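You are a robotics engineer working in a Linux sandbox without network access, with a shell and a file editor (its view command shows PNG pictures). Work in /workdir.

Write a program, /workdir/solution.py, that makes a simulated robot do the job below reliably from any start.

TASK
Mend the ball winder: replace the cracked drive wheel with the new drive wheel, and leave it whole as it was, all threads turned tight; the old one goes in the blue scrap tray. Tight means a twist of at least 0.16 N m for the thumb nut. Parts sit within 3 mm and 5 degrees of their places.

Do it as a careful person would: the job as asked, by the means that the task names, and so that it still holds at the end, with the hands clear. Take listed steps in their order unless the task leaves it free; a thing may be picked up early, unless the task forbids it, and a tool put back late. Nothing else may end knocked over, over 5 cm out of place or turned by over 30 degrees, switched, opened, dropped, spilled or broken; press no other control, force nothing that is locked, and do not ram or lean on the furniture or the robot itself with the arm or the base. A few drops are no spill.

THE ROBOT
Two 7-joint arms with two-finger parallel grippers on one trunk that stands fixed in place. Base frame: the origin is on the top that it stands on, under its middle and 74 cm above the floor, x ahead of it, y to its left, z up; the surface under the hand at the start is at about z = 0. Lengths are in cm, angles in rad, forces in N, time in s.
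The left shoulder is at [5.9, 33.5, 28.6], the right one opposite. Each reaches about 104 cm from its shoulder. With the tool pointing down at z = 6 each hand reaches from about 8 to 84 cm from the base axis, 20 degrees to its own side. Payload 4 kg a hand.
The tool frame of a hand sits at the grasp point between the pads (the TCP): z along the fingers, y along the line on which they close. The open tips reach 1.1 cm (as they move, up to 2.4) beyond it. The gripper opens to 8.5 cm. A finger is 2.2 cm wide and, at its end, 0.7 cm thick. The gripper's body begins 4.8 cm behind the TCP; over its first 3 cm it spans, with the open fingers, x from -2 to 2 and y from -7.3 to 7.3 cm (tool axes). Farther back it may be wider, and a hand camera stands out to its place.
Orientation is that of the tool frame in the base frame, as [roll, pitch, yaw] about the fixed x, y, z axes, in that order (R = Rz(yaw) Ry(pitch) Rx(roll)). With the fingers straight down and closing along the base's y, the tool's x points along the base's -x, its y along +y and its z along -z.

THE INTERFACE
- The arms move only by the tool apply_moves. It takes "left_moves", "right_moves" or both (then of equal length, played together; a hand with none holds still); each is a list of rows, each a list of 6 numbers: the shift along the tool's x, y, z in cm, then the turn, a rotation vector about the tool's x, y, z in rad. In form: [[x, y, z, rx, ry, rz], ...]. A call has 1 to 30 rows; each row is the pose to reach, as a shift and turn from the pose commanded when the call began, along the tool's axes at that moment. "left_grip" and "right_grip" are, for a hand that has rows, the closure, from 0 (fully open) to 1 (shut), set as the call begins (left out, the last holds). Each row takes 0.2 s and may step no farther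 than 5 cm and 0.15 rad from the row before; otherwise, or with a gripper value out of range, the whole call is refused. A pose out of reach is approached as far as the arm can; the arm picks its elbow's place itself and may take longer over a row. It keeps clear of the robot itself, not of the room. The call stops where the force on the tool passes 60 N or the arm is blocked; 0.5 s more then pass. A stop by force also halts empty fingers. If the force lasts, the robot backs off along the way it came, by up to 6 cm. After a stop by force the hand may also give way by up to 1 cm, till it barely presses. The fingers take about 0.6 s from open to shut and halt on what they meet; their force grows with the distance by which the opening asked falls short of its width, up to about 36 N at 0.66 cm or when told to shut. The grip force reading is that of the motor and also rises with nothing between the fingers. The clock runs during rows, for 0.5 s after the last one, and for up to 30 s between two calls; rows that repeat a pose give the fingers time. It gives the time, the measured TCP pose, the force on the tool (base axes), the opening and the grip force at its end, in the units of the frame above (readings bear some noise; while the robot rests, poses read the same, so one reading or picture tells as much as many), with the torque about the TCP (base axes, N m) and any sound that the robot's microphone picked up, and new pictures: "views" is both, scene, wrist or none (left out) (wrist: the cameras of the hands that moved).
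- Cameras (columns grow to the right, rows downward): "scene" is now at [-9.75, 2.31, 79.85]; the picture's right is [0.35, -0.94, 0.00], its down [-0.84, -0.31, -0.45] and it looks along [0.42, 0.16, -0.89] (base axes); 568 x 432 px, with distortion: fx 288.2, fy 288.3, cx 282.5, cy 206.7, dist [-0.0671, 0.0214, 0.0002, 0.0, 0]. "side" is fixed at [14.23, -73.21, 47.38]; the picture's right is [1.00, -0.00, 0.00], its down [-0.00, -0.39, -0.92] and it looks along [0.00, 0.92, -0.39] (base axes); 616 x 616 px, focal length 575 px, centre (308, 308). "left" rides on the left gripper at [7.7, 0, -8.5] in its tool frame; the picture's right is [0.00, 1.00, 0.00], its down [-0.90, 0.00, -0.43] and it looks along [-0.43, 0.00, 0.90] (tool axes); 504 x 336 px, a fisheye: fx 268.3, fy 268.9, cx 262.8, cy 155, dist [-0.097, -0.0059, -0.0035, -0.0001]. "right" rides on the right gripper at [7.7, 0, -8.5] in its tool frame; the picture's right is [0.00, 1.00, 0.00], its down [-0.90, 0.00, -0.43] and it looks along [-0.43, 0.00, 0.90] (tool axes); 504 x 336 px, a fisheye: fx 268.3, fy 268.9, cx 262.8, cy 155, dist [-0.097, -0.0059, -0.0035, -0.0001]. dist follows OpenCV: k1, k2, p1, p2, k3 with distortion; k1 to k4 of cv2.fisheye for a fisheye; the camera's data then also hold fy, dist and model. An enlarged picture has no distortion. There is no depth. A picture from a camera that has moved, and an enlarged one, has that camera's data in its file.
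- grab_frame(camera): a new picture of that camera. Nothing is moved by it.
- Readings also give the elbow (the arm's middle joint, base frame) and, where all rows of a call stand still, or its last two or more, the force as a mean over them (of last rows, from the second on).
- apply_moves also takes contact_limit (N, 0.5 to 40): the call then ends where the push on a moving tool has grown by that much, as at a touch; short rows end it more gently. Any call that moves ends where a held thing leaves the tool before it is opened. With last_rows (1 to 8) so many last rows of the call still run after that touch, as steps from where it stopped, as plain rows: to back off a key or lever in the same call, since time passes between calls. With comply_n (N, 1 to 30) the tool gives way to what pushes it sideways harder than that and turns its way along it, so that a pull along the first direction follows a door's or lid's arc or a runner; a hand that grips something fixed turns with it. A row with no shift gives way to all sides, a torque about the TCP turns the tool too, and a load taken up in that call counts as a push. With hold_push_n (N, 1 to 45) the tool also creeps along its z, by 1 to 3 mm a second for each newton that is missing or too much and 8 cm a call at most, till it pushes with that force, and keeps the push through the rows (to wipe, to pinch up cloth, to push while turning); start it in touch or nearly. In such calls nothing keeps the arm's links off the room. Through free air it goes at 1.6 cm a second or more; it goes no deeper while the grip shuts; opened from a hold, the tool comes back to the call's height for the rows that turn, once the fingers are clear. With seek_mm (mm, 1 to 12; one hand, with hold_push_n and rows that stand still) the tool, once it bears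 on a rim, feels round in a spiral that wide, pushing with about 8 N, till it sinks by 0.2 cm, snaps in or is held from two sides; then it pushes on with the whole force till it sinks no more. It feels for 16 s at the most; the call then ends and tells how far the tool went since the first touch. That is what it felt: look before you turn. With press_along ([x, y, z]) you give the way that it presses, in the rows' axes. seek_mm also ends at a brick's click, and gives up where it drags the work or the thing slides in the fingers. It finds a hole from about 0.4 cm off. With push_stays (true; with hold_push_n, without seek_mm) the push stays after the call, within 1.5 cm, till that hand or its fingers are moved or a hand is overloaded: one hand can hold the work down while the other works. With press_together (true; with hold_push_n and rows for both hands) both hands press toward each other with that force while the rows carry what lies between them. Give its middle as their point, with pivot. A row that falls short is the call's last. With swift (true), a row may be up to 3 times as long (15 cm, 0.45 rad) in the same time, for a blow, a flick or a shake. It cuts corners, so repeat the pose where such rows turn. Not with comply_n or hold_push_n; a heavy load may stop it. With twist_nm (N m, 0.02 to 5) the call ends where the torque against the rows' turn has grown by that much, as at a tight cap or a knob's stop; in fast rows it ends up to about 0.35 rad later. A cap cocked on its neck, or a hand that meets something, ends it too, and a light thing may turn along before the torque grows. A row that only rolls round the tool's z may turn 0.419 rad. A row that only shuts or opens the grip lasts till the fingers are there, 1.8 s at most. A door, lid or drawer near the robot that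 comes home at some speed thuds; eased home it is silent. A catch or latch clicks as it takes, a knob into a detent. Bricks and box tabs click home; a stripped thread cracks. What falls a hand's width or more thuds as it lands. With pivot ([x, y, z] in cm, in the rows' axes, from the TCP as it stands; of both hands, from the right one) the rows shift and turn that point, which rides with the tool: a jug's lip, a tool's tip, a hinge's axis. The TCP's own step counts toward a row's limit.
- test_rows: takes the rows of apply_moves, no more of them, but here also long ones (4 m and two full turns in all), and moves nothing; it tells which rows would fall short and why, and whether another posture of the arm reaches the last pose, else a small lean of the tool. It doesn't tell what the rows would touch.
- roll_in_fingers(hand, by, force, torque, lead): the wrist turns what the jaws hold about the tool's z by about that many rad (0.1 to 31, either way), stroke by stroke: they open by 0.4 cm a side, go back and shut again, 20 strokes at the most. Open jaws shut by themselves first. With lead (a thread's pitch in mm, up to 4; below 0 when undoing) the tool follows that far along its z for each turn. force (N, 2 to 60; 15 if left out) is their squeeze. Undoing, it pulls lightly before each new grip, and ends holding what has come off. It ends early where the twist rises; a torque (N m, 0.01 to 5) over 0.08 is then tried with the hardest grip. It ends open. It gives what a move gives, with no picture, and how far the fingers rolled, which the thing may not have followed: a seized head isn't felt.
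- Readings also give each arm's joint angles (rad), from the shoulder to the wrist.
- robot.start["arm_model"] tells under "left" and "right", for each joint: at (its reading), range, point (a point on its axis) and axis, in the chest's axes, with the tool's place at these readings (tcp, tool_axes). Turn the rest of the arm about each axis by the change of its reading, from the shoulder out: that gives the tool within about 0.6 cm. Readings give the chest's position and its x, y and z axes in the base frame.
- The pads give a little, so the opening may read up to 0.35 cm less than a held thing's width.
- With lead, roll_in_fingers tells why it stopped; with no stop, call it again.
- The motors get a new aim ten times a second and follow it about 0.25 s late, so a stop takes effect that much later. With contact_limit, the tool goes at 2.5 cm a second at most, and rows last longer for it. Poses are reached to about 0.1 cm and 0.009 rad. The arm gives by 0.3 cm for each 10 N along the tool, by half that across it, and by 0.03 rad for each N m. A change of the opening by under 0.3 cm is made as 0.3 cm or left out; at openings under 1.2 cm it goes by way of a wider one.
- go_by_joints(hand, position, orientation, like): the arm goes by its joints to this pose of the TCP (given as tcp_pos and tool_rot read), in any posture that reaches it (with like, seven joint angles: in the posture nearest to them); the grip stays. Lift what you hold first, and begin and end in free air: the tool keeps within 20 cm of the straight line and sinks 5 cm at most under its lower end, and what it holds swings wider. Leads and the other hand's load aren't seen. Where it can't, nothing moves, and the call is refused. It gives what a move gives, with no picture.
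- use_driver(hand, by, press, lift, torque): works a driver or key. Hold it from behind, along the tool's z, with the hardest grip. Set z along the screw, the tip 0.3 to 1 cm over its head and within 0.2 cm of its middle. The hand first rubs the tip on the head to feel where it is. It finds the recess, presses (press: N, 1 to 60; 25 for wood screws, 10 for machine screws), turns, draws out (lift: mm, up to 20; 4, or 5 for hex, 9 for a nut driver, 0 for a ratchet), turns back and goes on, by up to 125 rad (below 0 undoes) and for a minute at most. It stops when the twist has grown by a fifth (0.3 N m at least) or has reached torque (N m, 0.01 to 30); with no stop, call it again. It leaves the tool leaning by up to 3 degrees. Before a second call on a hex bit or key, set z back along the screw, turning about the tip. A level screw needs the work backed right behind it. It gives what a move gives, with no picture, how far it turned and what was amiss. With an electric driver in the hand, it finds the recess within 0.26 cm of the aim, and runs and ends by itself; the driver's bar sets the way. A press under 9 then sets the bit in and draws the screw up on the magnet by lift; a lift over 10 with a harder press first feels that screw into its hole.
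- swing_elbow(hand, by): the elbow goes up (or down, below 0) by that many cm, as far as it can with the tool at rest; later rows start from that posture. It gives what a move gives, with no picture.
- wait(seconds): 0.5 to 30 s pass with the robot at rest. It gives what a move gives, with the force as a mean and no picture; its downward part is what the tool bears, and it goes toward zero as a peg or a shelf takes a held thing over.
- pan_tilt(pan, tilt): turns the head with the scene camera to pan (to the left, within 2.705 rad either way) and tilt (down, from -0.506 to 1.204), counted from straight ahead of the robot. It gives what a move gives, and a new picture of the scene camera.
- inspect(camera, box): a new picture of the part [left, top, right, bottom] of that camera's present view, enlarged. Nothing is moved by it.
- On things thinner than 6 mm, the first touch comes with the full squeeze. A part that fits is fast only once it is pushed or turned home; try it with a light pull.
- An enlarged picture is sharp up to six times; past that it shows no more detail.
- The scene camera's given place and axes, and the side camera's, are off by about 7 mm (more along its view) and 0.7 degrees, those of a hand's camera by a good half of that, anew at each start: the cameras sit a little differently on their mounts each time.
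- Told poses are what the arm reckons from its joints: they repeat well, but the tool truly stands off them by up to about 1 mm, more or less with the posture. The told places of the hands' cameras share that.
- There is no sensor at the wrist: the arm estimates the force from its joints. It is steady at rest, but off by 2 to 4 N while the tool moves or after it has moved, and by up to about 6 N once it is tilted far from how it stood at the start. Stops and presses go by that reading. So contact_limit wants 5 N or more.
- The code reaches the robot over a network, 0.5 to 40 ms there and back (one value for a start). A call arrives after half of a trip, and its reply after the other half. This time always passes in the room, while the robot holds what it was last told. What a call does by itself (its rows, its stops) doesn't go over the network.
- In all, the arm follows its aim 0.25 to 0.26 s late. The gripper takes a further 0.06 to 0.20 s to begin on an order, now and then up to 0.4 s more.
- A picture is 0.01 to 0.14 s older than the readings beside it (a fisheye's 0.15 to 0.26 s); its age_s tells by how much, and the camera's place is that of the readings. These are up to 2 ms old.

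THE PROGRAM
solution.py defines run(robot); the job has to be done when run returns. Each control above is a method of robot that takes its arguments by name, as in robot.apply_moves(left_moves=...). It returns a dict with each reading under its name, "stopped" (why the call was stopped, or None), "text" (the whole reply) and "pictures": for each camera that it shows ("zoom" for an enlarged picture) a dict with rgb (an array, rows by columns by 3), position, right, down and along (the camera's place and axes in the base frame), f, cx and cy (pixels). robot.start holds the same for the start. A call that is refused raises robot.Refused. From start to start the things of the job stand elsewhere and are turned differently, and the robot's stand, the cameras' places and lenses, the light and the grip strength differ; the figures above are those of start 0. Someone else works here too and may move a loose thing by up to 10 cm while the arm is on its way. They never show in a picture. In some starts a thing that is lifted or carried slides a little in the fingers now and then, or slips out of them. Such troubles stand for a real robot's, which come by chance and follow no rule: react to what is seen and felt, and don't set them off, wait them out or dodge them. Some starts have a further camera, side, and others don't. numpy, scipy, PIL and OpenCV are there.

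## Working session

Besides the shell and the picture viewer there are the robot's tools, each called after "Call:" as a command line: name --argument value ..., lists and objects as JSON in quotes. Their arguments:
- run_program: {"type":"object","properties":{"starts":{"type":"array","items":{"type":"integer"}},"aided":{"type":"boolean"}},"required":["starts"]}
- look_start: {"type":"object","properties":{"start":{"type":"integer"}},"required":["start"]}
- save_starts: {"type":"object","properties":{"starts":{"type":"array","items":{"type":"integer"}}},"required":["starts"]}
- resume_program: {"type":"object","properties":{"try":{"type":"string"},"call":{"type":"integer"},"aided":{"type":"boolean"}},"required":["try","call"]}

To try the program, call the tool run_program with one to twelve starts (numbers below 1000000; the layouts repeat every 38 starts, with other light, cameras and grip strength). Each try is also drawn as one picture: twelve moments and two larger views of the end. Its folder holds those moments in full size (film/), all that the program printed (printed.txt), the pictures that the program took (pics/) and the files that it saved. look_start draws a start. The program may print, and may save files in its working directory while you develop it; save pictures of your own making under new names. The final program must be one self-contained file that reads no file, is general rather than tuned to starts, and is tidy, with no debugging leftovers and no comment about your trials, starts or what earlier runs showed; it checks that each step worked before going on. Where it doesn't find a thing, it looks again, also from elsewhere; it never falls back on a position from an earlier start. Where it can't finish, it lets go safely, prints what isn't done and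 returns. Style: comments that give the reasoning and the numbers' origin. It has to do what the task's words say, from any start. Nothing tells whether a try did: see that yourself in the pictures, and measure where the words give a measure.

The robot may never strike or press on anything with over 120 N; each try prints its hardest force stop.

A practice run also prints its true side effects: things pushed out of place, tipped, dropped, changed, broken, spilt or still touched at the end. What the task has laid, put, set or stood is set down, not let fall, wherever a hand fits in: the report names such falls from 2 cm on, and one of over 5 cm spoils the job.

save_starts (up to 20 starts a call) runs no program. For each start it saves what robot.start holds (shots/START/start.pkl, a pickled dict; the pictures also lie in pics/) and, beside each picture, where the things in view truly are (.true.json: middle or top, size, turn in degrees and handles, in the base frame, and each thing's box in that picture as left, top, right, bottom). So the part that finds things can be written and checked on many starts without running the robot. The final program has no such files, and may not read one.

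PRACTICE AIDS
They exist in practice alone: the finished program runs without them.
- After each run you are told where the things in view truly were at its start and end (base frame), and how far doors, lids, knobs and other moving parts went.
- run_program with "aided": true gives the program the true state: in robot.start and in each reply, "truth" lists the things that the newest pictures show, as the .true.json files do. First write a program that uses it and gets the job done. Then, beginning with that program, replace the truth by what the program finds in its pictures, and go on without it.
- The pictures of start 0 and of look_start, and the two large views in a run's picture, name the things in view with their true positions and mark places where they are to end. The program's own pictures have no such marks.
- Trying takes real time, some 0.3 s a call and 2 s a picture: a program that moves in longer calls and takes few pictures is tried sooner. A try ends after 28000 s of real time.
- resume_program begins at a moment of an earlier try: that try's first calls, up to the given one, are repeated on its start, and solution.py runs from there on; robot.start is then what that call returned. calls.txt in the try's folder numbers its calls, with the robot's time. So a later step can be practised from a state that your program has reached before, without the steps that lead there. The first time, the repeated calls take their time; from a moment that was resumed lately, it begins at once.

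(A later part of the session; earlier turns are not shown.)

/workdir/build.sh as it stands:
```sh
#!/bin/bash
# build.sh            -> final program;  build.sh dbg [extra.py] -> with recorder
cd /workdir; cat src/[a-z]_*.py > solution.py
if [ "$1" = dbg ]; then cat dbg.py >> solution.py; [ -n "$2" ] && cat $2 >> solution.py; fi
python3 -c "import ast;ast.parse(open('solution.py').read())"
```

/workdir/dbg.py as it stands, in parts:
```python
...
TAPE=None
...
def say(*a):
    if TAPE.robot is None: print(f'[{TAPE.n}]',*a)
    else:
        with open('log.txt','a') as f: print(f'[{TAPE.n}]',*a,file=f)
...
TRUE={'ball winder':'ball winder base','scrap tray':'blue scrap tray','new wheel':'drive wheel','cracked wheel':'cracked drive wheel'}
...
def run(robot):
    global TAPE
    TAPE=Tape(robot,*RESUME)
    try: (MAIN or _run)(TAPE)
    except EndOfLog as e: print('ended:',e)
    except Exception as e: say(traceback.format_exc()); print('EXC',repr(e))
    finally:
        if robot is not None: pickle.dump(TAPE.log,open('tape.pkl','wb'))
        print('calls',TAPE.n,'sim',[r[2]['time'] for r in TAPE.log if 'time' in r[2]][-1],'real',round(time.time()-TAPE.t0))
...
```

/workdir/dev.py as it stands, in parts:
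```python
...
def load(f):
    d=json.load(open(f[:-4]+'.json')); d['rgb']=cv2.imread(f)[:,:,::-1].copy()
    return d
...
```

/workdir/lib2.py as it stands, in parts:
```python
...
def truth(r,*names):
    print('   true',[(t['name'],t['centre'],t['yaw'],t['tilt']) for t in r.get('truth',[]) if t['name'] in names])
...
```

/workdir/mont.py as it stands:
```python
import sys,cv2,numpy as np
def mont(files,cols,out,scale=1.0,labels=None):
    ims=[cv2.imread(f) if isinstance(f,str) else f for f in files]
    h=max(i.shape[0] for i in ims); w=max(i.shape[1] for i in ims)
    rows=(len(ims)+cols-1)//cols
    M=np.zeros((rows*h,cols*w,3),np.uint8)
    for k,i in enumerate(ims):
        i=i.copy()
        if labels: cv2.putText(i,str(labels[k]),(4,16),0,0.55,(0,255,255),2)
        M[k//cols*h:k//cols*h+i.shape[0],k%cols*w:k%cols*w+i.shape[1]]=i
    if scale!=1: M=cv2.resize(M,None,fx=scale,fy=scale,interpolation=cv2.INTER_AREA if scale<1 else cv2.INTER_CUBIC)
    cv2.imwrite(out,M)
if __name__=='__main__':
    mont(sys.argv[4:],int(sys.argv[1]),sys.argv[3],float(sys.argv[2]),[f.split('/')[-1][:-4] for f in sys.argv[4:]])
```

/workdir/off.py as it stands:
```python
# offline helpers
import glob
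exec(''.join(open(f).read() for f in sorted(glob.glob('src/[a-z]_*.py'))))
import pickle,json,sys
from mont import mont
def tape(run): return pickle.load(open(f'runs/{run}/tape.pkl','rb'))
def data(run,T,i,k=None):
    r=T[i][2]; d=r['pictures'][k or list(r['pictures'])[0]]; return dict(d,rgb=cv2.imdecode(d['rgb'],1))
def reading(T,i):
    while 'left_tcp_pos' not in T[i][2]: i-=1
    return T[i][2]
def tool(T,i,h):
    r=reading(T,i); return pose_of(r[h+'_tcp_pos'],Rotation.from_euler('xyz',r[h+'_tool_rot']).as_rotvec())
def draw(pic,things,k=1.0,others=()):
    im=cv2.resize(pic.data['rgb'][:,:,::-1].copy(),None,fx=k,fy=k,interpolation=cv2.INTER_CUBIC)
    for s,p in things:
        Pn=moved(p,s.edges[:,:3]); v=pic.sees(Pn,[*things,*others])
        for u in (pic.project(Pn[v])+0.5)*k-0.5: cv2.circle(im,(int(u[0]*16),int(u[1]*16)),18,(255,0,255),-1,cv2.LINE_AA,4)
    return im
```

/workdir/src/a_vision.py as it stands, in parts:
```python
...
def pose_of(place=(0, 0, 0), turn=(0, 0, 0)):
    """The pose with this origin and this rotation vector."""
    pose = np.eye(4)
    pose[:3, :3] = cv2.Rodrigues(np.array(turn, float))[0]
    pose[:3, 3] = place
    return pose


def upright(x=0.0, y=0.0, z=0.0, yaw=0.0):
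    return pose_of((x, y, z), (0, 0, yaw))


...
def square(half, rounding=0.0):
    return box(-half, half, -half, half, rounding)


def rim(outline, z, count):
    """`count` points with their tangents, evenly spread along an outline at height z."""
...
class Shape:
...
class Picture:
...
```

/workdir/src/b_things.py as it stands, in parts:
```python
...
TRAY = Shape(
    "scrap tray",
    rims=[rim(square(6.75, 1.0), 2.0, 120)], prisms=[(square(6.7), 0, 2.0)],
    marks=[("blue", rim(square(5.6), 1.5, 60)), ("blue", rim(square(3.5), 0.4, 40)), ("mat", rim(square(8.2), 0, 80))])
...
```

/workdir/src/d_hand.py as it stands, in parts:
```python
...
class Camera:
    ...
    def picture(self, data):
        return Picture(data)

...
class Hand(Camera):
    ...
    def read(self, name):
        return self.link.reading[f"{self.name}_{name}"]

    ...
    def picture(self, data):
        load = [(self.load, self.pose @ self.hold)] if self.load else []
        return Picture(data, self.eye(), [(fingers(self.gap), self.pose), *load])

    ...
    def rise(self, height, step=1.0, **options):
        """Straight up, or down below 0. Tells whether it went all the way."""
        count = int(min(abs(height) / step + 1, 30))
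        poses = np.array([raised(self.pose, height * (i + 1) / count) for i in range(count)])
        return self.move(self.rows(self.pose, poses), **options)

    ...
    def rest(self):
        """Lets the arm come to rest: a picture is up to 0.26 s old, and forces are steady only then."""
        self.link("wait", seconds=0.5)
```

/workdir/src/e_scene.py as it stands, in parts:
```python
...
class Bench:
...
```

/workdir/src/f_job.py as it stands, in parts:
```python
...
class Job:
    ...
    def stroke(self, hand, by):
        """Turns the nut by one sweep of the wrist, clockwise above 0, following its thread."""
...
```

```bash
cd /workdir; cut -c1-230 runs/014_start0/log.txt | head -40; echo; cut -c1-260 runs/014_start1/log.txt | head -70
```

```text
[7] calibrate left True [ 7.121  0.087 -7.348] [-0.3485 -0.3459  1.5426]
[15] calibrate right True [ 7.42  -0.049 -8.263] [-0.3517 -0.343   1.5454]
[20] match ball winder (24.28 7.94 0.00 | -41.0 tilt 0.0) share 0.64 col 0.89 moved 0.63 true (25.44 8.57 6.9 | -40 0)
[22] match scrap tray (19.77 34.93 0.00 | -0.3 tilt 0.0) share 0.45 col 0.84 moved 0.97 true (20.20 35.00 0.4 | -90 )
[25] match scrap tray (20.77 35.34 0.00 | -0.6 tilt 0.0) share 0.40 col 0.86 moved 0.79 true (20.20 35.00 0.4 | -90 )
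[26] match scrap tray (20.76 39.14 0.00 | -0.1 tilt 0.0) share 0.28 col 0.75 moved 0.84 true (20.20 35.00 0.4 | -90 )
[29] match scrap tray (19.74 33.24 0.00 | -0.9 tilt 0.0) share 0.42 col 0.86 moved 0.35 true (20.20 35.00 0.4 | -90 )
[32] match scrap tray (20.20 36.25 0.00 | -0.9 tilt 0.0) share 0.61 col 0.91 moved 0.77 true (20.20 35.00 0.4 | -90 )
[34] match new wheel (13.18 -15.65 0.00 | 2.7 tilt 0.0) share 0.99 col 0.87 moved 0.23 true (14.30 -16.30 1.4 | 150 0)
[34] ===== take_off thumb nut
[35] CHOSE left thumb nut lean 0.0 twist -0.3 1.79 slack 7.6 11.0 (17.00 -1.50 0.00 | 60.0 tilt 0.0)
[39] match ball winder (25.54 8.42 0.00 | -40.3 tilt 0.0) share 0.42 col 0.78 moved 1.34 true (25.44 8.57 6.9 | -40 0)
[40] match ball winder (25.43 8.49 0.00 | -40.3 tilt 0.0) share 0.59 col 0.80 moved 1.27 true (25.44 8.57 6.9 | -40 0)
[40] crank (25.40 8.52 4.20 | -40.4 tilt 0.0) 0.57 0.0  true (25.37 8.50 6.6 | -40 0)
[41] CHOSE left thumb nut lean 0.0 twist 0.72 1.79 slack 7.8 11.0 (17.00 -1.50 0.00 | 0.0 tilt 0.0)
[45] match ball winder (25.44 8.54 0.00 | -40.4 tilt 0.0) share 0.75 col 0.82 moved 0.05 true (25.44 8.57 6.9 | -40 0)
[45] crank (25.42 8.53 4.20 | -40.2 tilt 0.0) 0.63 0.0  true (25.37 8.50 6.6 | -40 0)
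[53] gap 2.88
[57] stroke 2.75 [-1.1, -1.6, -0.4] [0.1, -0.06, -0.01] [25.42, 8.5, 9.09]
[61] stroke 2.97 [-0.1, 0.1, -1.4] [0.18, 0.09, -0.08] [25.41, 8.53, 9.25]
[65] stroke 2.75 [1.3, 1.0, -0.7] [0.15, 0.03, 0.05] [25.43, 8.54, 9.33]
[69] stroke 2.97 [0.9, 1.3, 0.3] [-0.1, -0.06, -0.01] [25.47, 8.52, 9.42]
[73] stroke 2.75 [-0.7, 1.0, 0.6] [0.04, -0.15, 0.02] [25.42, 8.49, 9.47]
[77] stroke 2.97 [0.6, -2.3, -1.9] [0.4, -0.17, -0.06] [25.5, 8.53, 9.61]
[81] stroke 2.75 [0.2, 0.6, -6.2] [0.05, -0.33, 0.04] [25.43, 8.55, 9.63]
[85] stroke 2.97 [0.7, -1.3, -2.0] [0.26, -0.04, -0.01] [25.47, 8.54, 9.77]
[88]    roll_in_fingers stopped: it turns too hard, or the strokes slip, at about 0.70 N m
[88] rolled 4.44 [25.42, 8.46, 10.03] 1.7320987299762607 it turns too hard, or the strokes slip, at about 0.70 N m
[89]    roll_in_fingers stopped: it turns too hard, or the strokes slip, at about 0.73 N m
[89] rolled 4.4 [25.46, 8.47, 10.21] 1.7647826469995156 it turns too hard, or the strokes slip, at about 0.73 N m
[90] rolled 4.36 [25.49, 8.56, 10.55] 2.2320120385954096 None
[91]    roll_in_fingers stopped: the grip shut on nothing
[91] rolled 0.0 [25.63, 8.6, 11.12] 2.193045871288846 the grip shut on nothing
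[92]    roll_in_fingers stopped: the jaws are shut, and hold nothing
[92] rolled 0.0 [25.63, 8.6, 11.12] 2.193045871288846 the jaws are shut, and hold nothing
[92] Traceback (most recent call last):
  File "solution.py", line 1296, in run
    try: (MAIN or _run)(TAPE)
         ~~~~~~~~~~~~~~^^^^^^
  File "solution.py", line 1229, in run

[8] calibrate right True [ 7.664  0.116 -8.814] [-0.3452 -0.3457  1.537 ]
[16] calibrate left True [ 7.288 -0.284 -7.969] [-0.3486 -0.351   1.5403]
[21] match ball winder (15.29 -1.95 0.00 | -138.2 tilt 0.0) share 0.74 col 0.81 moved 0.62 true (15.09 -1.98 6.9 | -138 0)
[23] match scrap tray (20.57 24.91 0.00 | 89.6 tilt 0.0) share 0.71 col 1.00 moved 0.42 true (20.20 25.00 0.4 | -90 )
[25] match new wheel (19.84 -18.45 0.00 | -1.2 tilt 0.0) share 0.92 col 0.78 moved 0.56 true (19.90 -18.40 1.4 | -115 0)
[25] ===== take_off thumb nut
[26] CHOSE right thumb nut lean -0.0 twist -0.55 -1.95 slack 8.9 6.2 (25.50 -8.50 0.00 | 120.0 tilt 0.0)
[30] match ball winder (15.09 -1.89 0.00 | -137.9 tilt 0.0) share 0.78 col 0.94 moved 0.21 true (15.09 -1.98 6.9 | -138 0)
[30] crank (15.07 -1.91 4.21 | -138.0 tilt 0.0) 0.75 0.0  true (15.17 -1.93 6.6 | -138 0)
[38] gap 3.0
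[42] stroke 2.96 [0.1, 2.0, 0.2] [0.27, 0.29, -0.03] [15.11, -1.9, 9.17]
[46] stroke 2.76 [-0.6, 0.9, -0.9] [0.5, 0.15, -0.06] [15.09, -1.91, 9.22]
[50] stroke 2.96 [-0.4, -0.3, -2.1] [0.75, 0.21, 0.08] [15.03, -1.92, 9.31]
[54] stroke 2.76 [0.3, -0.3, -1.1] [0.7, 0.37, 0.0] [15.07, -1.92, 9.43]
[58] stroke 2.96 [-0.9, -1.7, -2.1] [0.73, 0.24, -0.08] [15.04, -1.95, 9.53]
[62] stroke 2.76 [1.1, 1.7, -0.5] [0.38, 0.3, 0.05] [15.04, -1.94, 9.58]
[66] stroke 2.96 [-1.0, 0.3, -0.9] [0.62, -0.04, -0.01] [15.04, -1.94, 9.73]
[70] stroke 2.76 [1.6, 0.2, -2.2] [0.51, 0.41, 0.03] [15.08, -1.94, 9.73]
[73]    roll_in_fingers stopped: it has come off its thread and is still held
[73] rolled 2.96 [15.09, -1.91, 10.41] 2.4479612575312046 it has come off its thread and is still held
[79] HOLD thumb nut firm (-0.05 0.00 -0.00 | -0.0 -0.0 0.0) 0.91 slid (-0.17 0.00 -0.15 | -0.0 0.7 0.0) 0.98 exp (25.54 -8.35 2.95 | -14.9 tilt 0.3)  true (25.60 -8.40 3.7 | -99 1)
[83]    apply_moves stopped: stopped in row 9 (right hand): the force on the tool changed by as much as was asked; the commanded pose now lies on the row's line, as far along as t
[83] down (25.50 -8.53 -0.00 | -15.0 tilt 0.3) [-1.2, -3.0, 1.0]
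[87] match thumb nut (25.51 -8.55 0.00 | -14.9 tilt 0.0) share 0.92 col 1.00 moved 0.03 true (25.50 -8.50 0.7 | -99 0)
[87] ===== take_off collar
[92] CHOSE left collar lean -0.0 twist 2.05 -1.53 slack 12.1 22.8 (4.00 -15.00 0.00 | 0.0 tilt 0.0)
[96] match ball winder (15.14 -1.84 0.00 | -137.9 tilt 0.0) share 0.78 col 0.95 moved 0.07 true (15.09 -1.98 6.9 | -138 0)
[96] crank (15.13 -1.85 4.20 | -138.0 tilt 0.0) 0.76 0.0  true (15.17 -1.93 6.6 | -138 0)
[104] gap 2.6
[109] HOLD collar firm (0.03 -0.00 -0.00 | 0.0 -0.0 -0.0) 0.98 slid (-0.04 -0.01 -0.11 | 0.1 -0.1 0.0) 0.98 exp (4.00 -15.03 2.92 | -164.9 tilt 0.2)  true (4.00 -15.10 3.4 | -165 0)
[113] down (3.95 -14.97 -0.00 | -165.4 tilt 0.1) [1.2, 1.2, 1.4]
[117] match collar (3.94 -14.96 0.00 | -169.5 tilt 0.0) share 0.96 col 1.00 moved 0.02 true (3.90 -15.00 0.5 | -165 0)
[117] ===== take_off crank
[118] CHOSE left crank lean 0.0 twist -1.09 1.1 slack 11.7 11.2 (33.50 -21.00 0.00 | 0.0 tilt 0.0)
[122] match ball winder (15.11 -1.86 0.00 | -137.9 tilt 0.0) share 0.70 col 0.78 moved 0.03 true (15.09 -1.98 6.9 | -138 0)
[122] crank (15.11 -1.85 4.20 | -137.6 tilt 0.0) 0.68 0.0  true (15.17 -1.93 6.6 | -138 0)
[130] gap 3.2
[135] HOLD crank firm (0.04 -0.01 -0.00 | -0.0 -0.1 -0.2) 0.88 slid (0.05 -0.01 -0.05 | -0.0 -0.6 -0.3) 0.89 exp (33.46 -20.95 2.87 | -135.0 tilt 0.3)  true (33.47 -21.03 5.3 | -135 0)
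[139] down (33.50 -21.00 -0.04 | -134.7 tilt 0.2) [2.6, 1.1, 2.8]
[143] match crank (33.51 -21.01 0.00 | -134.8 tilt 0.0) share 0.85 col 0.80 moved 0.02 true (33.57 -21.03 2.4 | -135 0)
[143] ===== scrap cracked wheel
[147] CHOSE right cracked wheel lean 0.0 twist -2.12 1.81 slack 8.2 11.9 (20.57 24.91 0.40 | 89.6 tilt 0.0)
[151] match ball winder (15.14 -1.88 0.00 | -138.0 tilt 0.0) share 0.81 col 0.76 moved 0.03 true (15.09 -1.98 6.9 | -138 0)
[151] hub_turned (15.14 -1.89 2.80 | -136.9 tilt 0.0)
[158] gap 1.8
[163] HOLD cracked wheel firm (0.01 -0.01 -0.00 | 0.0 0.0 -0.0) 0.94 slid (-0.01 -0.00 -0.03 | 0.2 0.5 -0.0) 0.95 exp (20.39 24.97 5.45 | -120.5 tilt 0.3)  true (20.40 24.90 6.8 | -121 0)
[164] match scrap tray (20.60 25.03 0.00 | 89.7 tilt 0.0) share 0.69 col 0.94 moved 0.12 true (20.20 25.00 0.4 | -90 )
[168] down (20.61 25.05 0.40 | -120.4 tilt 0.3) [0.1, -1.3, 0.9]
[172] match cracked wheel (20.63 25.06 0.40 | -120.5 tilt 0.0) share 1.00 col 0.31 moved 0.02 true (20.60 25.00 1.8 | -121 0)
[172] hub_turned (20.63 25.06 0.40 | -120.1 tilt 0.0)
[172] ===== put_on new wheel
[176] CHOSE left new wheel lean 0.0 twist -0.28 0.5 slack 18.3 18.9 (33.50 -12.00 0.00 | 60.0 tilt 0.0)
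[180] match new wheel (19.83 -18.42 0.00 | 2.8 tilt 0.0) share 0.94 col 1.00 moved 0.03 true (19.90 -18.40 1.4 | -115 0)
[180] hub_turned (19.83 -18.42 -0.00 | -25.3 tilt 0.0)
[181] CHOSE left new wheel lean 0.0 twist -0.7 0.5 slack 18.4 18.9 (33.50 -12.00 0.00 | 60.0 tilt 0.0)
[185] match new wheel (19.80 -18.40 -0.00 | -21.2 tilt 0.0) share 0.95 col 1.00 moved 0.03 true (19.90 -18.40 1.4 | -115 0)
[185] hub_turned (19.80 -18.41 -0.00 | -23.0 tilt 0.0)
[193] gap 1.8
[198] HOLD new wheel firm (-0.06 -0.01 -0.01 | 0.0 -0.0 0.0) 0.89 slid (-0.10 -0.02 -0.10 | 0.0 0.4 0.0) 0.99 exp (33.48 -12.00 2.94 | 59.6 tilt 0.0)  true (33.50 -12.00 4.3 | -31 0)
[202] down (33.50 -12.00 -0.01 | 60.1 tilt 0.2) [1.0, 0.2, 3.1]
[206] match new wheel (33.56 -12.04 0.00 | 64.0 tilt 0.0) share 0.96 col 1.00 moved 0.07 true (33.50 -12.10 1.4 | -30 0)
[206] hub_turned (33.56 -12.04 0.00 | 60.3 tilt 0.0)
[207] CHOSE left new wheel lean 0.0 twist 0.5 -1.3 slack 18.8 5.3 (35.00 25.00 0.00 | 0.0 tilt 0.0)
[211] match new wheel (33.53 -12.04 0.00 | 63.5 tilt 0.0) share 0.97 col 1.00 moved 0.03 true (33.50 -12.10 1.4 | -30 0)
[211] hub_turned (33.53 -12.04 -0.00 | 60.9 tilt 0.0)
[219] gap 1.8
[225] HOLD new wheel firm (-0.02 -0.01 -0.01 | 0.0 -0.0 0.0) 0.87 slid (-0.07 -0.01 -0.11 | 0.1 0.5 0.0) 0.99 exp (35.01 25.02 2.94 | 89.8 tilt 0.3)  true (35.00 25.00 4.3 | 0 0)
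[229] down (35.04 25.11 -0.04 | 89.9 tilt 0.1) [1.5, 1.4, 1.7]
[233] match new wheel (35.09 25.09 0.00 | 95.2 tilt 0.0) share 0.98 col 1.00 moved 0.05 true (35.10 25.10 1.4 | 0 0)
[233] hub_turned (35.09 25.09 0.00 | 89.3 tilt 0.0)
```

View /workdir/runs/014_start1/film.png

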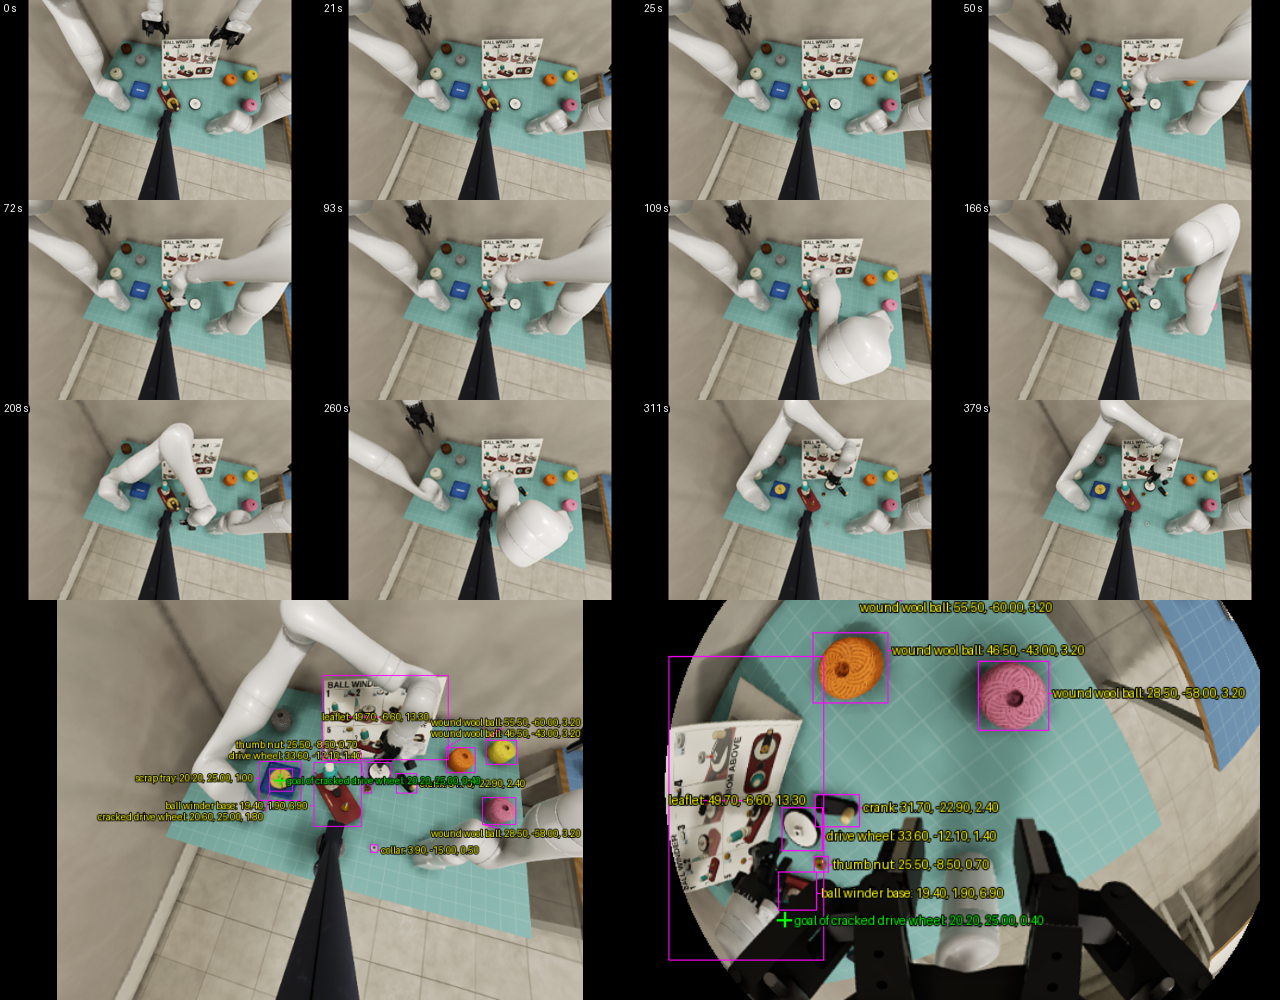

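```bash
cd /workdir; cat > txt.py <<'E'
import pickle,sys
T=pickle.load(open(f'runs/{sys.argv[1]}/tape.pkl','rb'))
for i in map(int,sys.argv[2:]):
    n,k,r,_=T[i]; print(i,n,{a:(b if not a.endswith('moves') else (len(b),[round(x,2) for x in b[-1]])) for a,b in k.items()}); 
    h=k.get('hand') or ('left' if 'left_moves' in k else 'right'); o='right' if h=='left' else 'left'
    print('   ',' | '.join(l for l in r['text'].split('\n') if not l.startswith((o,'chest','head','truth')))[:900])
E
python3 txt.py 014_start0 85 86 87 88 89 90 91; python3 txt.py 014_start1 73 83; grep -E "rolled|tray|stroke " runs/014_start[56]/log.txt | cut -c1-200
```

```text
85 apply_moves {'left_moves': (11, [0, 0, -0.09, 0, 0, -4.4]), 'twist_nm': 0.6}
    time: 124.8 | left_tcp_pos: [25.47, 8.54, 9.77] | left_tool_rot: [3.141, 0.005, 1.306] | left_force: [0.7, -1.3, -2.0] | left_ft_torque: [0.26, -0.04, -0.01] | left_finger_gap: 2.97 | left_finger_force: 36.3 | left_joint angles: [1.806, 0.745, 1.382, 2.269, -0.953, 0.967, -1.122] | left_elbow: [0.28, 4.5, 59.12] | left joints allow a turn about the tool's z of: [6.283, -2.094]
86 apply_moves {'left_moves': (1, [0, 0, 0.0, 0, 0, 0.0]), 'left_grip': 0.5647058823529412}
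    time: 126.4 | left_tcp_pos: [25.48, 8.53, 9.87] | left_tool_rot: [-3.135, 0.002, 1.306] | left_force: [-0.3, -0.1, -1.9] | left_mean force: [1.06, -0.96, -2.37] | left_ft_torque: [0.1, -0.02, -0.03] | left_finger_gap: 3.76 | left_finger_force: 0.1 | left_joint angles: [1.801, 0.749, 1.382, 2.26, -0.942, 0.979, -1.131] | left_elbow: [0.41, 4.4, 58.99] | left joints allow a turn about the tool's z of: [6.283, -2.094]
87 apply_moves {'left_moves': (6, [0, 0, 0.0, 0, 0, 2.2])}
    time: 128.5 | left_tcp_pos: [25.47, 8.58, 9.86] | left_tool_rot: [3.138, -0.002, -0.895] | left_force: [-1.7, -0.9, 0.2] | left_ft_torque: [0.23, -0.12, -0.16] | left_finger_gap: 3.76 | left_finger_force: 0.1 | left_joint angles: [0.656, 0.391, -0.298, 2.229, 0.211, 0.546, -0.22] | left_elbow: [18.9, 23.79, 67.6] | left joints allow a turn about the tool's z of: [4.363, -4.363]
88 roll_in_fingers {'hand': 'left', 'by': -12, 'lead': -1.25, 'force': 20}
    time: 194.9 | left_tcp_pos: [25.42, 8.46, 10.03] | left_tool_rot: [-3.138, 0.016, 0.847] | left_force: [1.6, -1.1, 0.0] | left_mean force: [1.65, -0.99, 0.06] | left_ft_torque: [0.26, 0.24, -0.1] | left_finger_gap: 4.44 | left_finger_force: 0.0 | left_joint angles: [1.464, 0.436, 0.764, 2.251, -0.538, 0.642, -1.148] | left_elbow: [8.6, 15.0, 66.5] | fingers rolled: -7.383 | strokes: 8 | stopped: it turns too hard, or the strokes slip, at about 0.70 N m
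89 roll_in_fingers {'hand': 'left', 'by': -12, 'lead': -1.25, 'force': 20}
    time: 273.0 | left_tcp_pos: [25.46, 8.47, 10.21] | left_tool_rot: [-3.14, 0.033, 0.897] | left_force: [0.0, -1.1, -1.0] | left_mean force: [-0.14, -1.29, -0.98] | left_ft_torque: [0.24, -0.02, -0.07] | left_finger_gap: 4.4 | left_finger_force: 0.2 | left_joint angles: [1.478, 0.438, 0.806, 2.257, -0.585, 0.658, -1.138] | left_elbow: [8.39, 14.88, 66.51] | fingers rolled: -5.428 | strokes: 10 | stopped: it turns too hard, or the strokes slip, at about 0.73 N m
90 roll_in_fingers {'hand': 'left', 'by': -12, 'lead': -1.25, 'force': 20}
    time: 345.6 | left_tcp_pos: [25.49, 8.56, 10.55] | left_tool_rot: [-3.121, 0.04, 1.379] | left_force: [2.6, -1.4, 0.6] | left_mean force: [2.58, -1.34, 0.57] | left_ft_torque: [0.31, 0.36, -0.02] | left_finger_gap: 4.36 | left_finger_force: 0.1 | left_joint angles: [1.538, 0.456, 0.911, 2.258, -0.648, 0.7, -1.532] | left_elbow: [7.39, 14.1, 66.19] | fingers rolled: -6.423 | strokes: 9
91 roll_in_fingers {'hand': 'left', 'by': -12, 'lead': -1.25, 'force': 20}
    time: 404.9 | left_tcp_pos: [25.63, 8.6, 11.12] | left_tool_rot: [-3.117, 0.04, 1.347] | left_force: [2.7, -1.2, 0.0] | left_mean force: [2.68, -1.09, 0.56] | left_ft_torque: [0.26, 0.32, -0.07] | left_finger_gap: 0.0 | left_finger_force: 28.7 | left_joint angles: [1.424, 0.396, 0.75, 2.243, -0.52, 0.672, -1.639] | left_elbow: [9.09, 16.62, 67.21] | fingers rolled: -3.822 | strokes: 7 | stopped: the grip shut on nothing
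73 roll_in_fingers {'hand': 'right', 'by': -12, 'lead': -1.25, 'force': 20}
    time: 157.9 | right_tcp_pos: [15.09, -1.91, 10.41] | right_tool_rot: [3.14, 0.005, -2.547] | right_force: [0.4, -2.1, -2.9] | right_ft_torque: [0.24, 0.06, -0.1] | right_finger_gap: 2.96 | right_finger_force: 37.8 | right_joint angles: [-1.55, -0.405, -2.656, 2.19, -0.325, 0.609, 2.866] | right_elbow: [3.89, -16.2, 67.1] | fingers rolled: -4.555 | strokes: 3 | stopped: it has come off its thread and is still held
83 apply_moves {'right_moves': (9, [-0.0, 0.01, 1.66, 0.0, 0.0, -0.0]), 'contact_limit': 7.0}
    time: 170.0 | right_tcp_pos: [25.48, -8.51, 2.63] | right_tool_rot: [-3.138, -0.002, 2.88] | right_force: [-1.2, -3.0, 1.0] | right_ft_torque: [0.28, -0.07, 0.12] | right_finger_gap: 2.96 | right_finger_force: 37.4 | right_joint angles: [-1.958, -0.62, -2.653, 2.283, -0.763, 0.407, 2.827] | right_elbow: [13.7, -9.5, 62.71] | right joints allow a turn about the tool's z of: [6.283, -0.873] | stopped in row 9 (right hand): the force on the tool changed by as much as was asked; the commanded pose now lies on the row's line, as far along as the tool got
runs/014_start5/log.txt:[22] match scrap tray (4.87 -20.07 0.00 | 90.2 tilt 0.0) share 0.81 col 0.85 moved 0.45 true (4.80 -20.00 0.4 | 90 )
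runs/014_start5/log.txt:[41] stroke 2.76 [0.5, 2.3, -3.8] [-0.17, -0.21, -0.02] [13.18, 10.37, 9.08]
runs/014_start5/log.txt:[45] stroke 2.97 [0.7, 3.0, 0.3] [-0.24, -0.21, -0.09] [13.18, 10.41, 9.27]
runs/014_start5/log.txt:[49] stroke 2.76 [-1.2, 3.8, -0.6] [-0.25, -0.15, 0.1] [13.15, 10.39, 9.27]
runs/014_start5/log.txt:[53] stroke 2.97 [-3.4, 3.4, 0.8] [-0.04, -0.39, -0.01] [13.16, 10.4, 9.39]
runs/014_start5/log.txt:[57] stroke 2.76 [-0.4, 2.7, 0.6] [-0.25, 0.02, 0.06] [13.16, 10.41, 9.48]
runs/014_start5/log.txt:[61] stroke 2.97 [-0.7, 4.0, -0.1] [-0.2, 0.04, 0.0] [13.17, 10.39, 9.53]
runs/014_start5/log.txt:[65] stroke 2.76 [-0.9, 3.2, 0.1] [-0.07, -0.05, -0.1] [13.17, 10.39, 9.59]
runs/014_start5/log.txt:[69] stroke 2.97 [-1.3, 2.0, 1.9] [-0.18, -0.2, 0.13] [13.17, 10.41, 9.75]
runs/014_start5/log.txt:[72] rolled 3.01 [13.14, 10.4, 10.43] 3.658508731787742 it has come off its thread and is still held
runs/014_start5/log.txt:[158] match scrap tray (4.87 -19.91 0.00 | 90.3 tilt 0.0) share 0.78 col 0.93 moved 0.16 true (4.80 -20.00 0.4 | 90 )
runs/014_start6/log.txt:[22] match scrap tray (25.86 14.25 0.00 | -0.6 tilt 0.0) share 0.89 col 0.90 moved 1.14 true (25.20 15.00 0.4 | -90 )
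runs/014_start6/log.txt:[46] stroke 2.76 [1.7, 0.2, -0.8] [-0.12, 0.09, -0.09] [12.72, -11.57, 9.24]
runs/014_start6/log.txt:[50] stroke 2.94 [1.2, 0.5, -0.9] [-0.04, 0.11, -0.01] [12.75, -11.55, 9.34]
runs/014_start6/log.txt:[54] stroke 2.76 [0.1, -2.1, -1.6] [-0.06, 0.02, -0.02] [12.8, -11.5, 9.51]
runs/014_start6/log.txt:[58] stroke 3.01 [2.3, -0.3, -1.4] [-0.03, 0.31, -0.03] [12.74, -11.54, 9.51]
runs/014_start6/log.txt:[62] stroke 2.76 [1.7, 0.3, -0.8] [-0.06, 0.08, -0.01] [12.79, -11.54, 9.61]
runs/014_start6/log.txt:[66] stroke 3.01 [0.4, -3.3, -1.4] [0.03, 0.26, -0.04] [12.73, -11.61, 9.71]
runs/014_start6/log.txt:[70] stroke 2.79 [0.6, 0.7, -0.9] [-0.14, 0.06, -0.07] [12.78, -11.51, 9.81]
runs/014_start6/log.txt:[74] stroke 3.01 [1.1, -0.4, -1.0] [-0.02, 0.19, -0.07] [12.75, -11.56, 9.88]
runs/014_start6/log.txt:[77] rolled 2.94 [12.83, -11.63, 10.42] 3.3132135772448934 it has come off its thread and is still held
runs/014_start6/log.txt:[160] match scrap tray (26.27 14.96 0.00 | 90.1 tilt 0.0) share 0.52 col 0.95 moved 0.82 true (25.20 15.00 0.4 | -90 )
```

View /workdir/runs/014_start0/film.png

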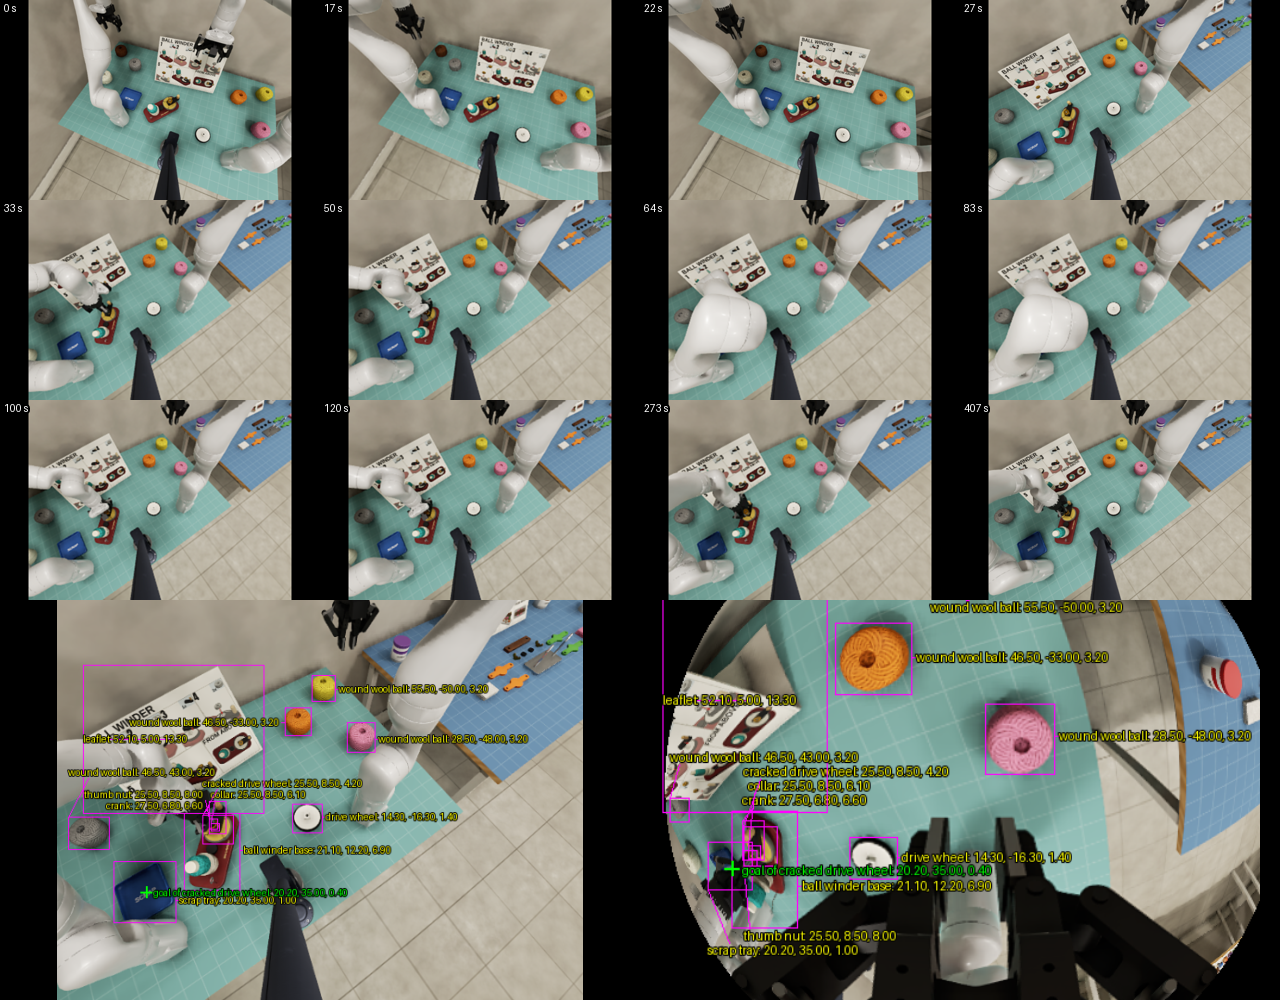

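```bash
cd /workdir; cat > x_nut.py <<'E'
RESUME=()
def MAIN(robot):
    r=robot.start
    S=pickle.load(open('/workdir/runs/014_start0/tape.pkl','rb'))[0][2]
    robot.start=dict(r,pictures={k:dict(v,rgb=cv2.imdecode(v['rgb'],1)) for k,v in S['pictures'].items()})
    j=Job(robot); h=j.hands[0]
    def tr(tag):
        t=robot.grab_frame(camera='left')['truth']
        say(tag,h.read('tcp_pos'),h.read('force'),h.read('ft_torque'),h.gap,[(x['name'][:9],x['centre'],x['yaw'],x.get('tilt')) for x in t if x['name'] in('thumb nut','ball winder base')])
    tr('start')
    for i in range(3):
        h.rise(0.5,0.15); h.rest(); tr('up'); h.rise(-0.5,0.15); h.rest(); tr('down')
        j.stroke(h,-4.4); tr('stroke')
    h.rise(3,0.3,contact_limit=10); tr('lift')
E
./build.sh dbg x_nut.py
```

```text
(no output)
```

Call:
resume_program --try "014_start0" --call 85 --aided true

```text
start 0: the program ran to its end; ended at 171 s after 36 calls; force stops 0; side effects: ball winder nut is still touched; picture: runs/015_start0/film.png
truly, at the start (base frame, cm): ball winder base middle [21.0, 12.3, 6.9], turned -40.0 degrees; drive wheel middle [14.3, -16.3, 1.4], turned 150.0 degrees; crank middle [27.4, 6.8, 6.6], turned -40.0 degrees; collar middle [25.4, 8.5, 6.1], turned -40.0 degrees; thumb nut middle [25.4, 8.5, 7.2], turned -40.0 degrees; cracked drive wheel middle [25.4, 8.5, 4.2], turned -40.0 degrees; blue scrap tray top [20.2, 35.0, 0.4], turned -90.0 degrees; wound wool ball middle [55.5, 60.0, 3.2], turned 10.0 degrees; wound wool ball middle [46.5, 43.0, 3.2], turned -40.0 degrees; wound wool ball middle [28.5, 58.0, 3.2], turned -90.0 degrees; leaflet middle [52.1, 5.0, 13.3], turned -84.0 degrees
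truly, at the end (base frame, cm): ball winder base middle [21.1, 12.2, 6.9], turned -40.0 degrees; drive wheel middle [14.3, -16.3, 1.4], turned 150.0 degrees; crank middle [27.5, 6.9, 6.6], turned -40.0 degrees; collar middle [25.5, 8.6, 6.1], turned -40.0 degrees; thumb nut middle [25.4, 8.6, 11.3], turned 96.0 degrees; cracked drive wheel middle [25.5, 8.6, 4.2], turned -40.0 degrees; blue scrap tray top [20.2, 35.0, 0.4], turned -90.0 degrees; leaflet middle [52.1, 5.0, 13.3], turned -84.0 degrees; scrap tray middle [20.2, 35.0, 1.0], turned -90.0 degrees; wound wool ball middle [28.5, -48.0, 3.2], turned 60.0 degrees; wound wool ball middle [46.5, -33.0, 3.2], turned 110.0 degrees; wound wool ball middle [55.5, -50.0, 3.2], turned 160.0 degrees; wound wool ball middle [46.5, 43.0, 3.2], turned -40.0 degrees
calls 36 sim 170.7 real 82
```

```bash
cd /workdir; cat $(ls -d runs/* | tail -1)/log.txt | cut -c1-260
```

```text
[1] start [25.43, 8.53, 9.78] [0.7, -1.3, -2.0] [0.26, -0.04, -0.01] 2.97 [('ball wind', [21.1, 12.2, 6.9], -40.0, 0), ('thumb nut', [25.5, 8.5, 7.9], 125.0, 0)]
[4] up [25.38, 8.61, 10.01] [-1.6, -0.2, -15.5] [0.41, -0.23, -0.05] 2.97 [('ball wind', [21.0, 12.3, 7.0], -40.0, 1), ('thumb nut', [25.4, 8.6, 8.1], 125.0, 1)]
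[7] down [25.49, 8.53, 9.77] [3.2, -1.6, -5.3] [0.41, 0.33, -0.01] 2.97 [('ball wind', [21.1, 12.2, 6.9], -40.0, 0), ('thumb nut', [25.5, 8.6, 7.9], 125.0, 0)]
[12] stroke [25.45, 8.57, 9.92] [1.7, 0.7, 0.0] [0.4, 0.13, -0.07] 2.75 [('ball wind', [21.1, 12.2, 6.9], -40.0, 0), ('thumb nut', [25.5, 8.5, 8.1], 7.0, 0)]
[15] up [25.44, 8.59, 10.43] [1.1, 0.8, -1.3] [-0.02, 0.2, -0.01] 2.75 [('ball wind', [21.1, 12.2, 6.9], -40.0, 0), ('thumb nut', [25.4, 8.5, 8.6], 7.0, 1)]
[18] down [25.46, 8.54, 9.93] [0.1, -0.7, -1.4] [0.28, -0.05, -0.09] 2.75 [('ball wind', [21.1, 12.2, 6.9], -40.0, 0), ('thumb nut', [25.4, 8.5, 8.1], 7.0, 0)]
[23] stroke [25.41, 8.58, 9.99] [0.9, 1.3, -0.7] [-0.14, 0.05, -0.08] 2.97 [('ball wind', [21.1, 12.2, 6.9], -40.0, 0), ('thumb nut', [25.4, 8.6, 8.1], -100.0, 1)]
[26] up [25.47, 8.6, 10.49] [0.4, -1.4, -0.3] [0.25, 0.02, -0.04] 2.97 [('ball wind', [21.1, 12.2, 6.9], -40.0, 0), ('thumb nut', [25.5, 8.6, 8.6], -100.0, 1)]
[29] down [25.44, 8.53, 10.03] [1.8, -2.8, -1.8] [0.54, 0.19, -0.09] 2.97 [('ball wind', [21.1, 12.2, 6.9], -40.0, 0), ('thumb nut', [25.5, 8.5, 8.1], -100.0, 1)]
[34] stroke [25.51, 8.49, 10.16] [1.7, -0.8, -1.3] [0.21, 0.2, 0.0] 2.79 [('ball wind', [21.1, 12.2, 6.9], -40.0, 0), ('thumb nut', [25.5, 8.5, 8.3], 96.0, 0)]
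[36] lift [25.43, 8.59, 13.11] [0.2, -1.7, -0.6] [0.41, 0.04, -0.11] 2.79 [('ball wind', [21.1, 12.2, 6.9], -40.0, 0), ('thumb nut', [25.4, 8.6, 11.3], 96.0, 0)]
```

```bash
cd /workdir; cat > /tmp/a.py <<'E'
exec(open('off.py').read())
ims=[]
for run,i,xy in (('014_start1',23,(20.2,25)),('014_start1',164,(20.2,25)),('014_start6',160,(25.2,15)),('014_start5',158,(4.8,-20)),('014_start0',25,(20.2,35)),('014_start0',32,(20.2,35))):
    T=tape(run); d=data(run,T,i); print(T[i][:2],d['rgb'].shape)
    p=Picture(d); im=draw(p,[(TRAY,upright(*xy))]); ims.append(cv2.resize(im,(600,600)))
mont(ims,3,'v/a.png')
E
python3 /tmp/a.py
```

```text
('inspect', {'camera': 'scene', 'box': [199, 150, 283, 234]}) (434, 568, 3)
('inspect', {'camera': 'right', 'box': [103, 0, 416, 312]}) (504, 504, 3)
('inspect', {'camera': 'left', 'box': [101, 0, 418, 317]}) (504, 504, 3)
('inspect', {'camera': 'left', 'box': [99, 0, 431, 332]}) (504, 504, 3)
('inspect', {'camera': 'right', 'box': [16, 185, 100, 269]}) (504, 504, 3)
('inspect', {'camera': 'scene', 'box': [50, 274, 134, 358]}) (434, 568, 3)
```

View /workdir/v/a.png

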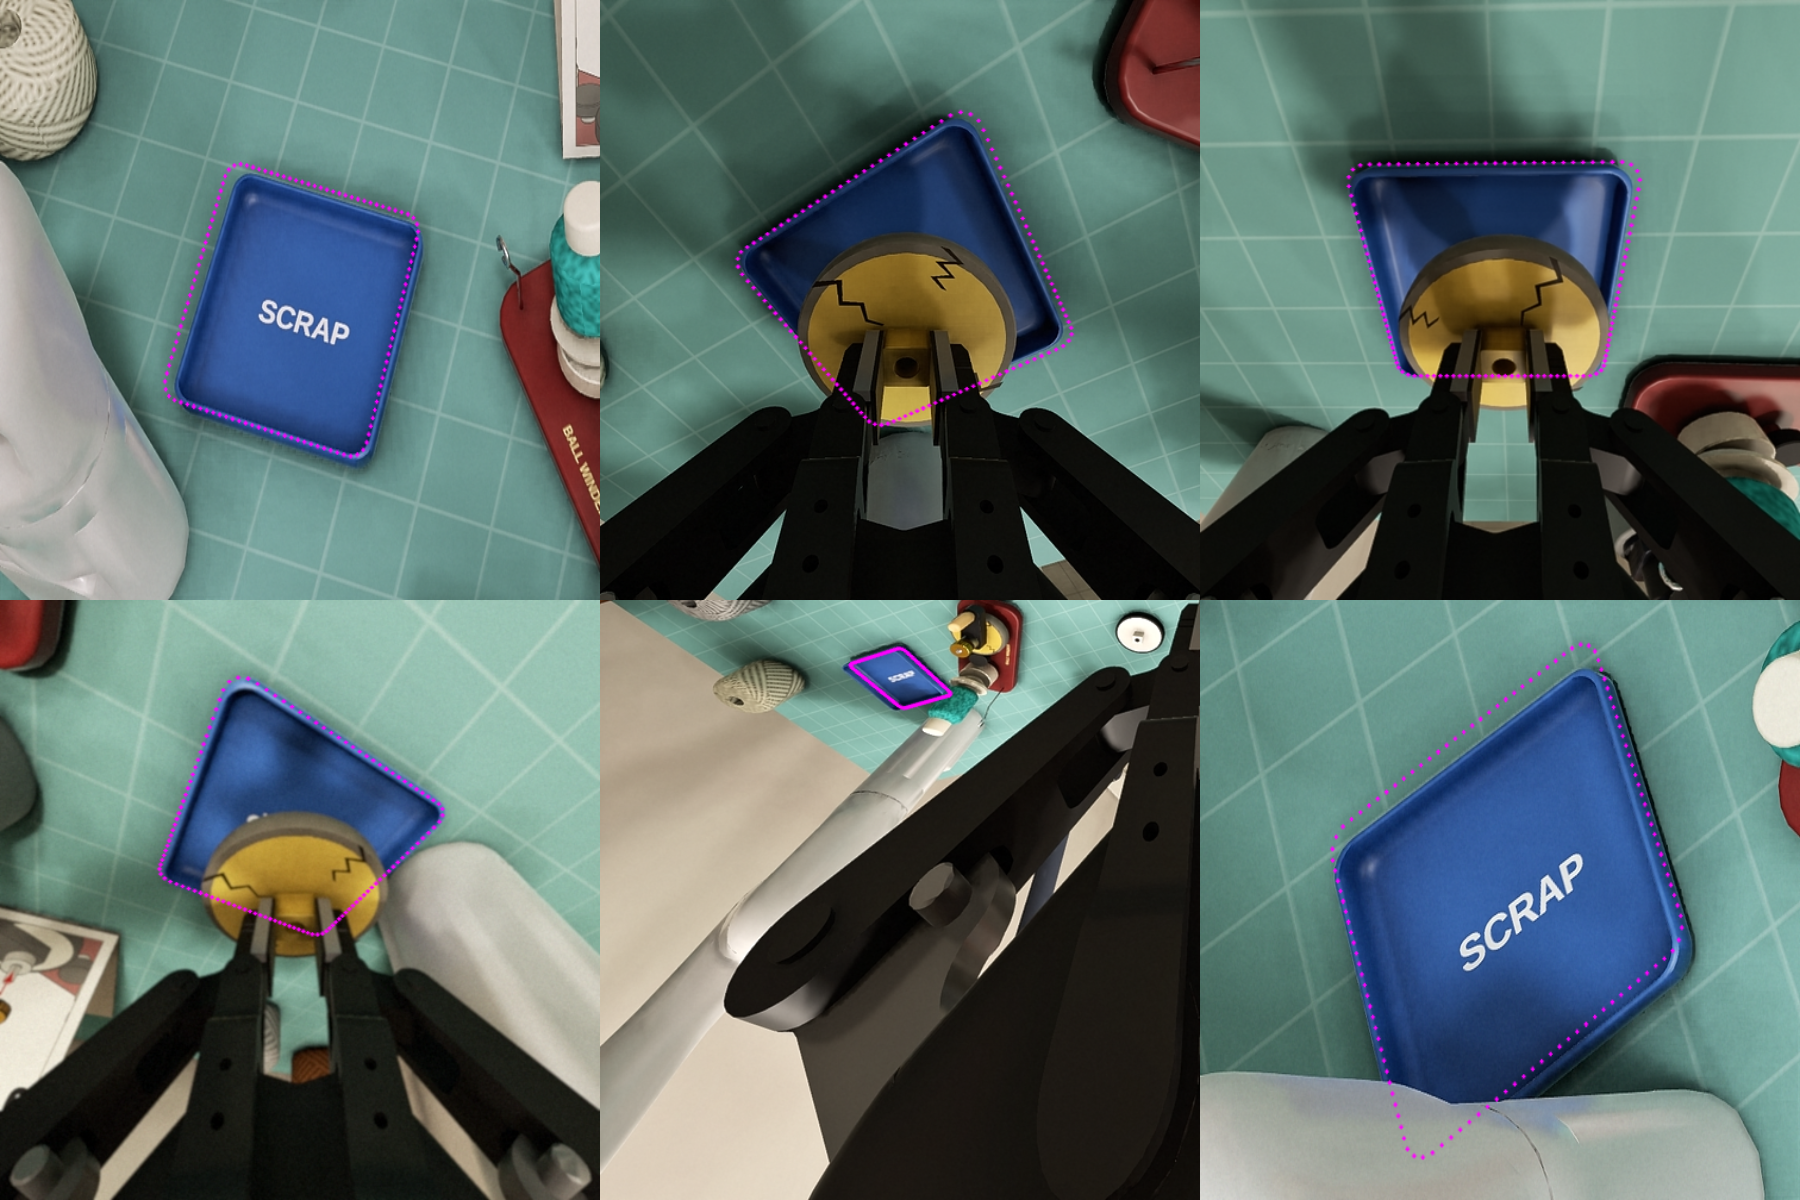

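```bash
cd /workdir; cat >> dbg.py <<'E'
_match=Bench.match
def _rec(self,picture,shape,near,*a):
    r=_match(self,picture,shape,near,*a)
    if TAPE.robot is not None:
        t=TAPE.truth.get(TRUE.get(shape.name,shape.name))
        LOOKS.append(dict(n=TAPE.n,shape=shape.name,near=near,args=a,eye=picture.pose,result=r,truth=dict(TAPE.truth),
            blinds=[(s.prisms,p) for s,p in picture.blinds],places={k.name:v for k,v in self.places.items()},stack={k.name:v for k,v in self.stack.items()}))
    return r
Bench.match=_rec; LOOKS=[]
E
sed -i "s/if robot is not None: pickle.dump(TAPE.log,open('tape.pkl','wb'))/if robot is not None: pickle.dump(TAPE.log,open('tape.pkl','wb')); pickle.dump(LOOKS,open('looks.pkl','wb'))/" dbg.py
cat > /tmp/a.py <<'E'
exec(open('off.py').read())
ims=[]
for run,i,xy,h,m in (('014_start1',164,(20.2,25),'right',pose_of([ 7.664,0.116,-8.814],[-0.3452,-0.3457,1.537])),):
    T=tape(run); d=data(run,T,i)
    p=Picture(d,tool(T,i,h)@m); 
    S=Shape(rims=[rim(square(6.75,1.0),2.0,120),rim(square(6.3,0.6),2.0,120)])
    im=draw(p,[(S,upright(*xy))],3); ims.append(im[200:1000,250:1300])
mont(ims,1,'v/a.png')
E
python3 /tmp/a.py
```

```text
(no output)
```

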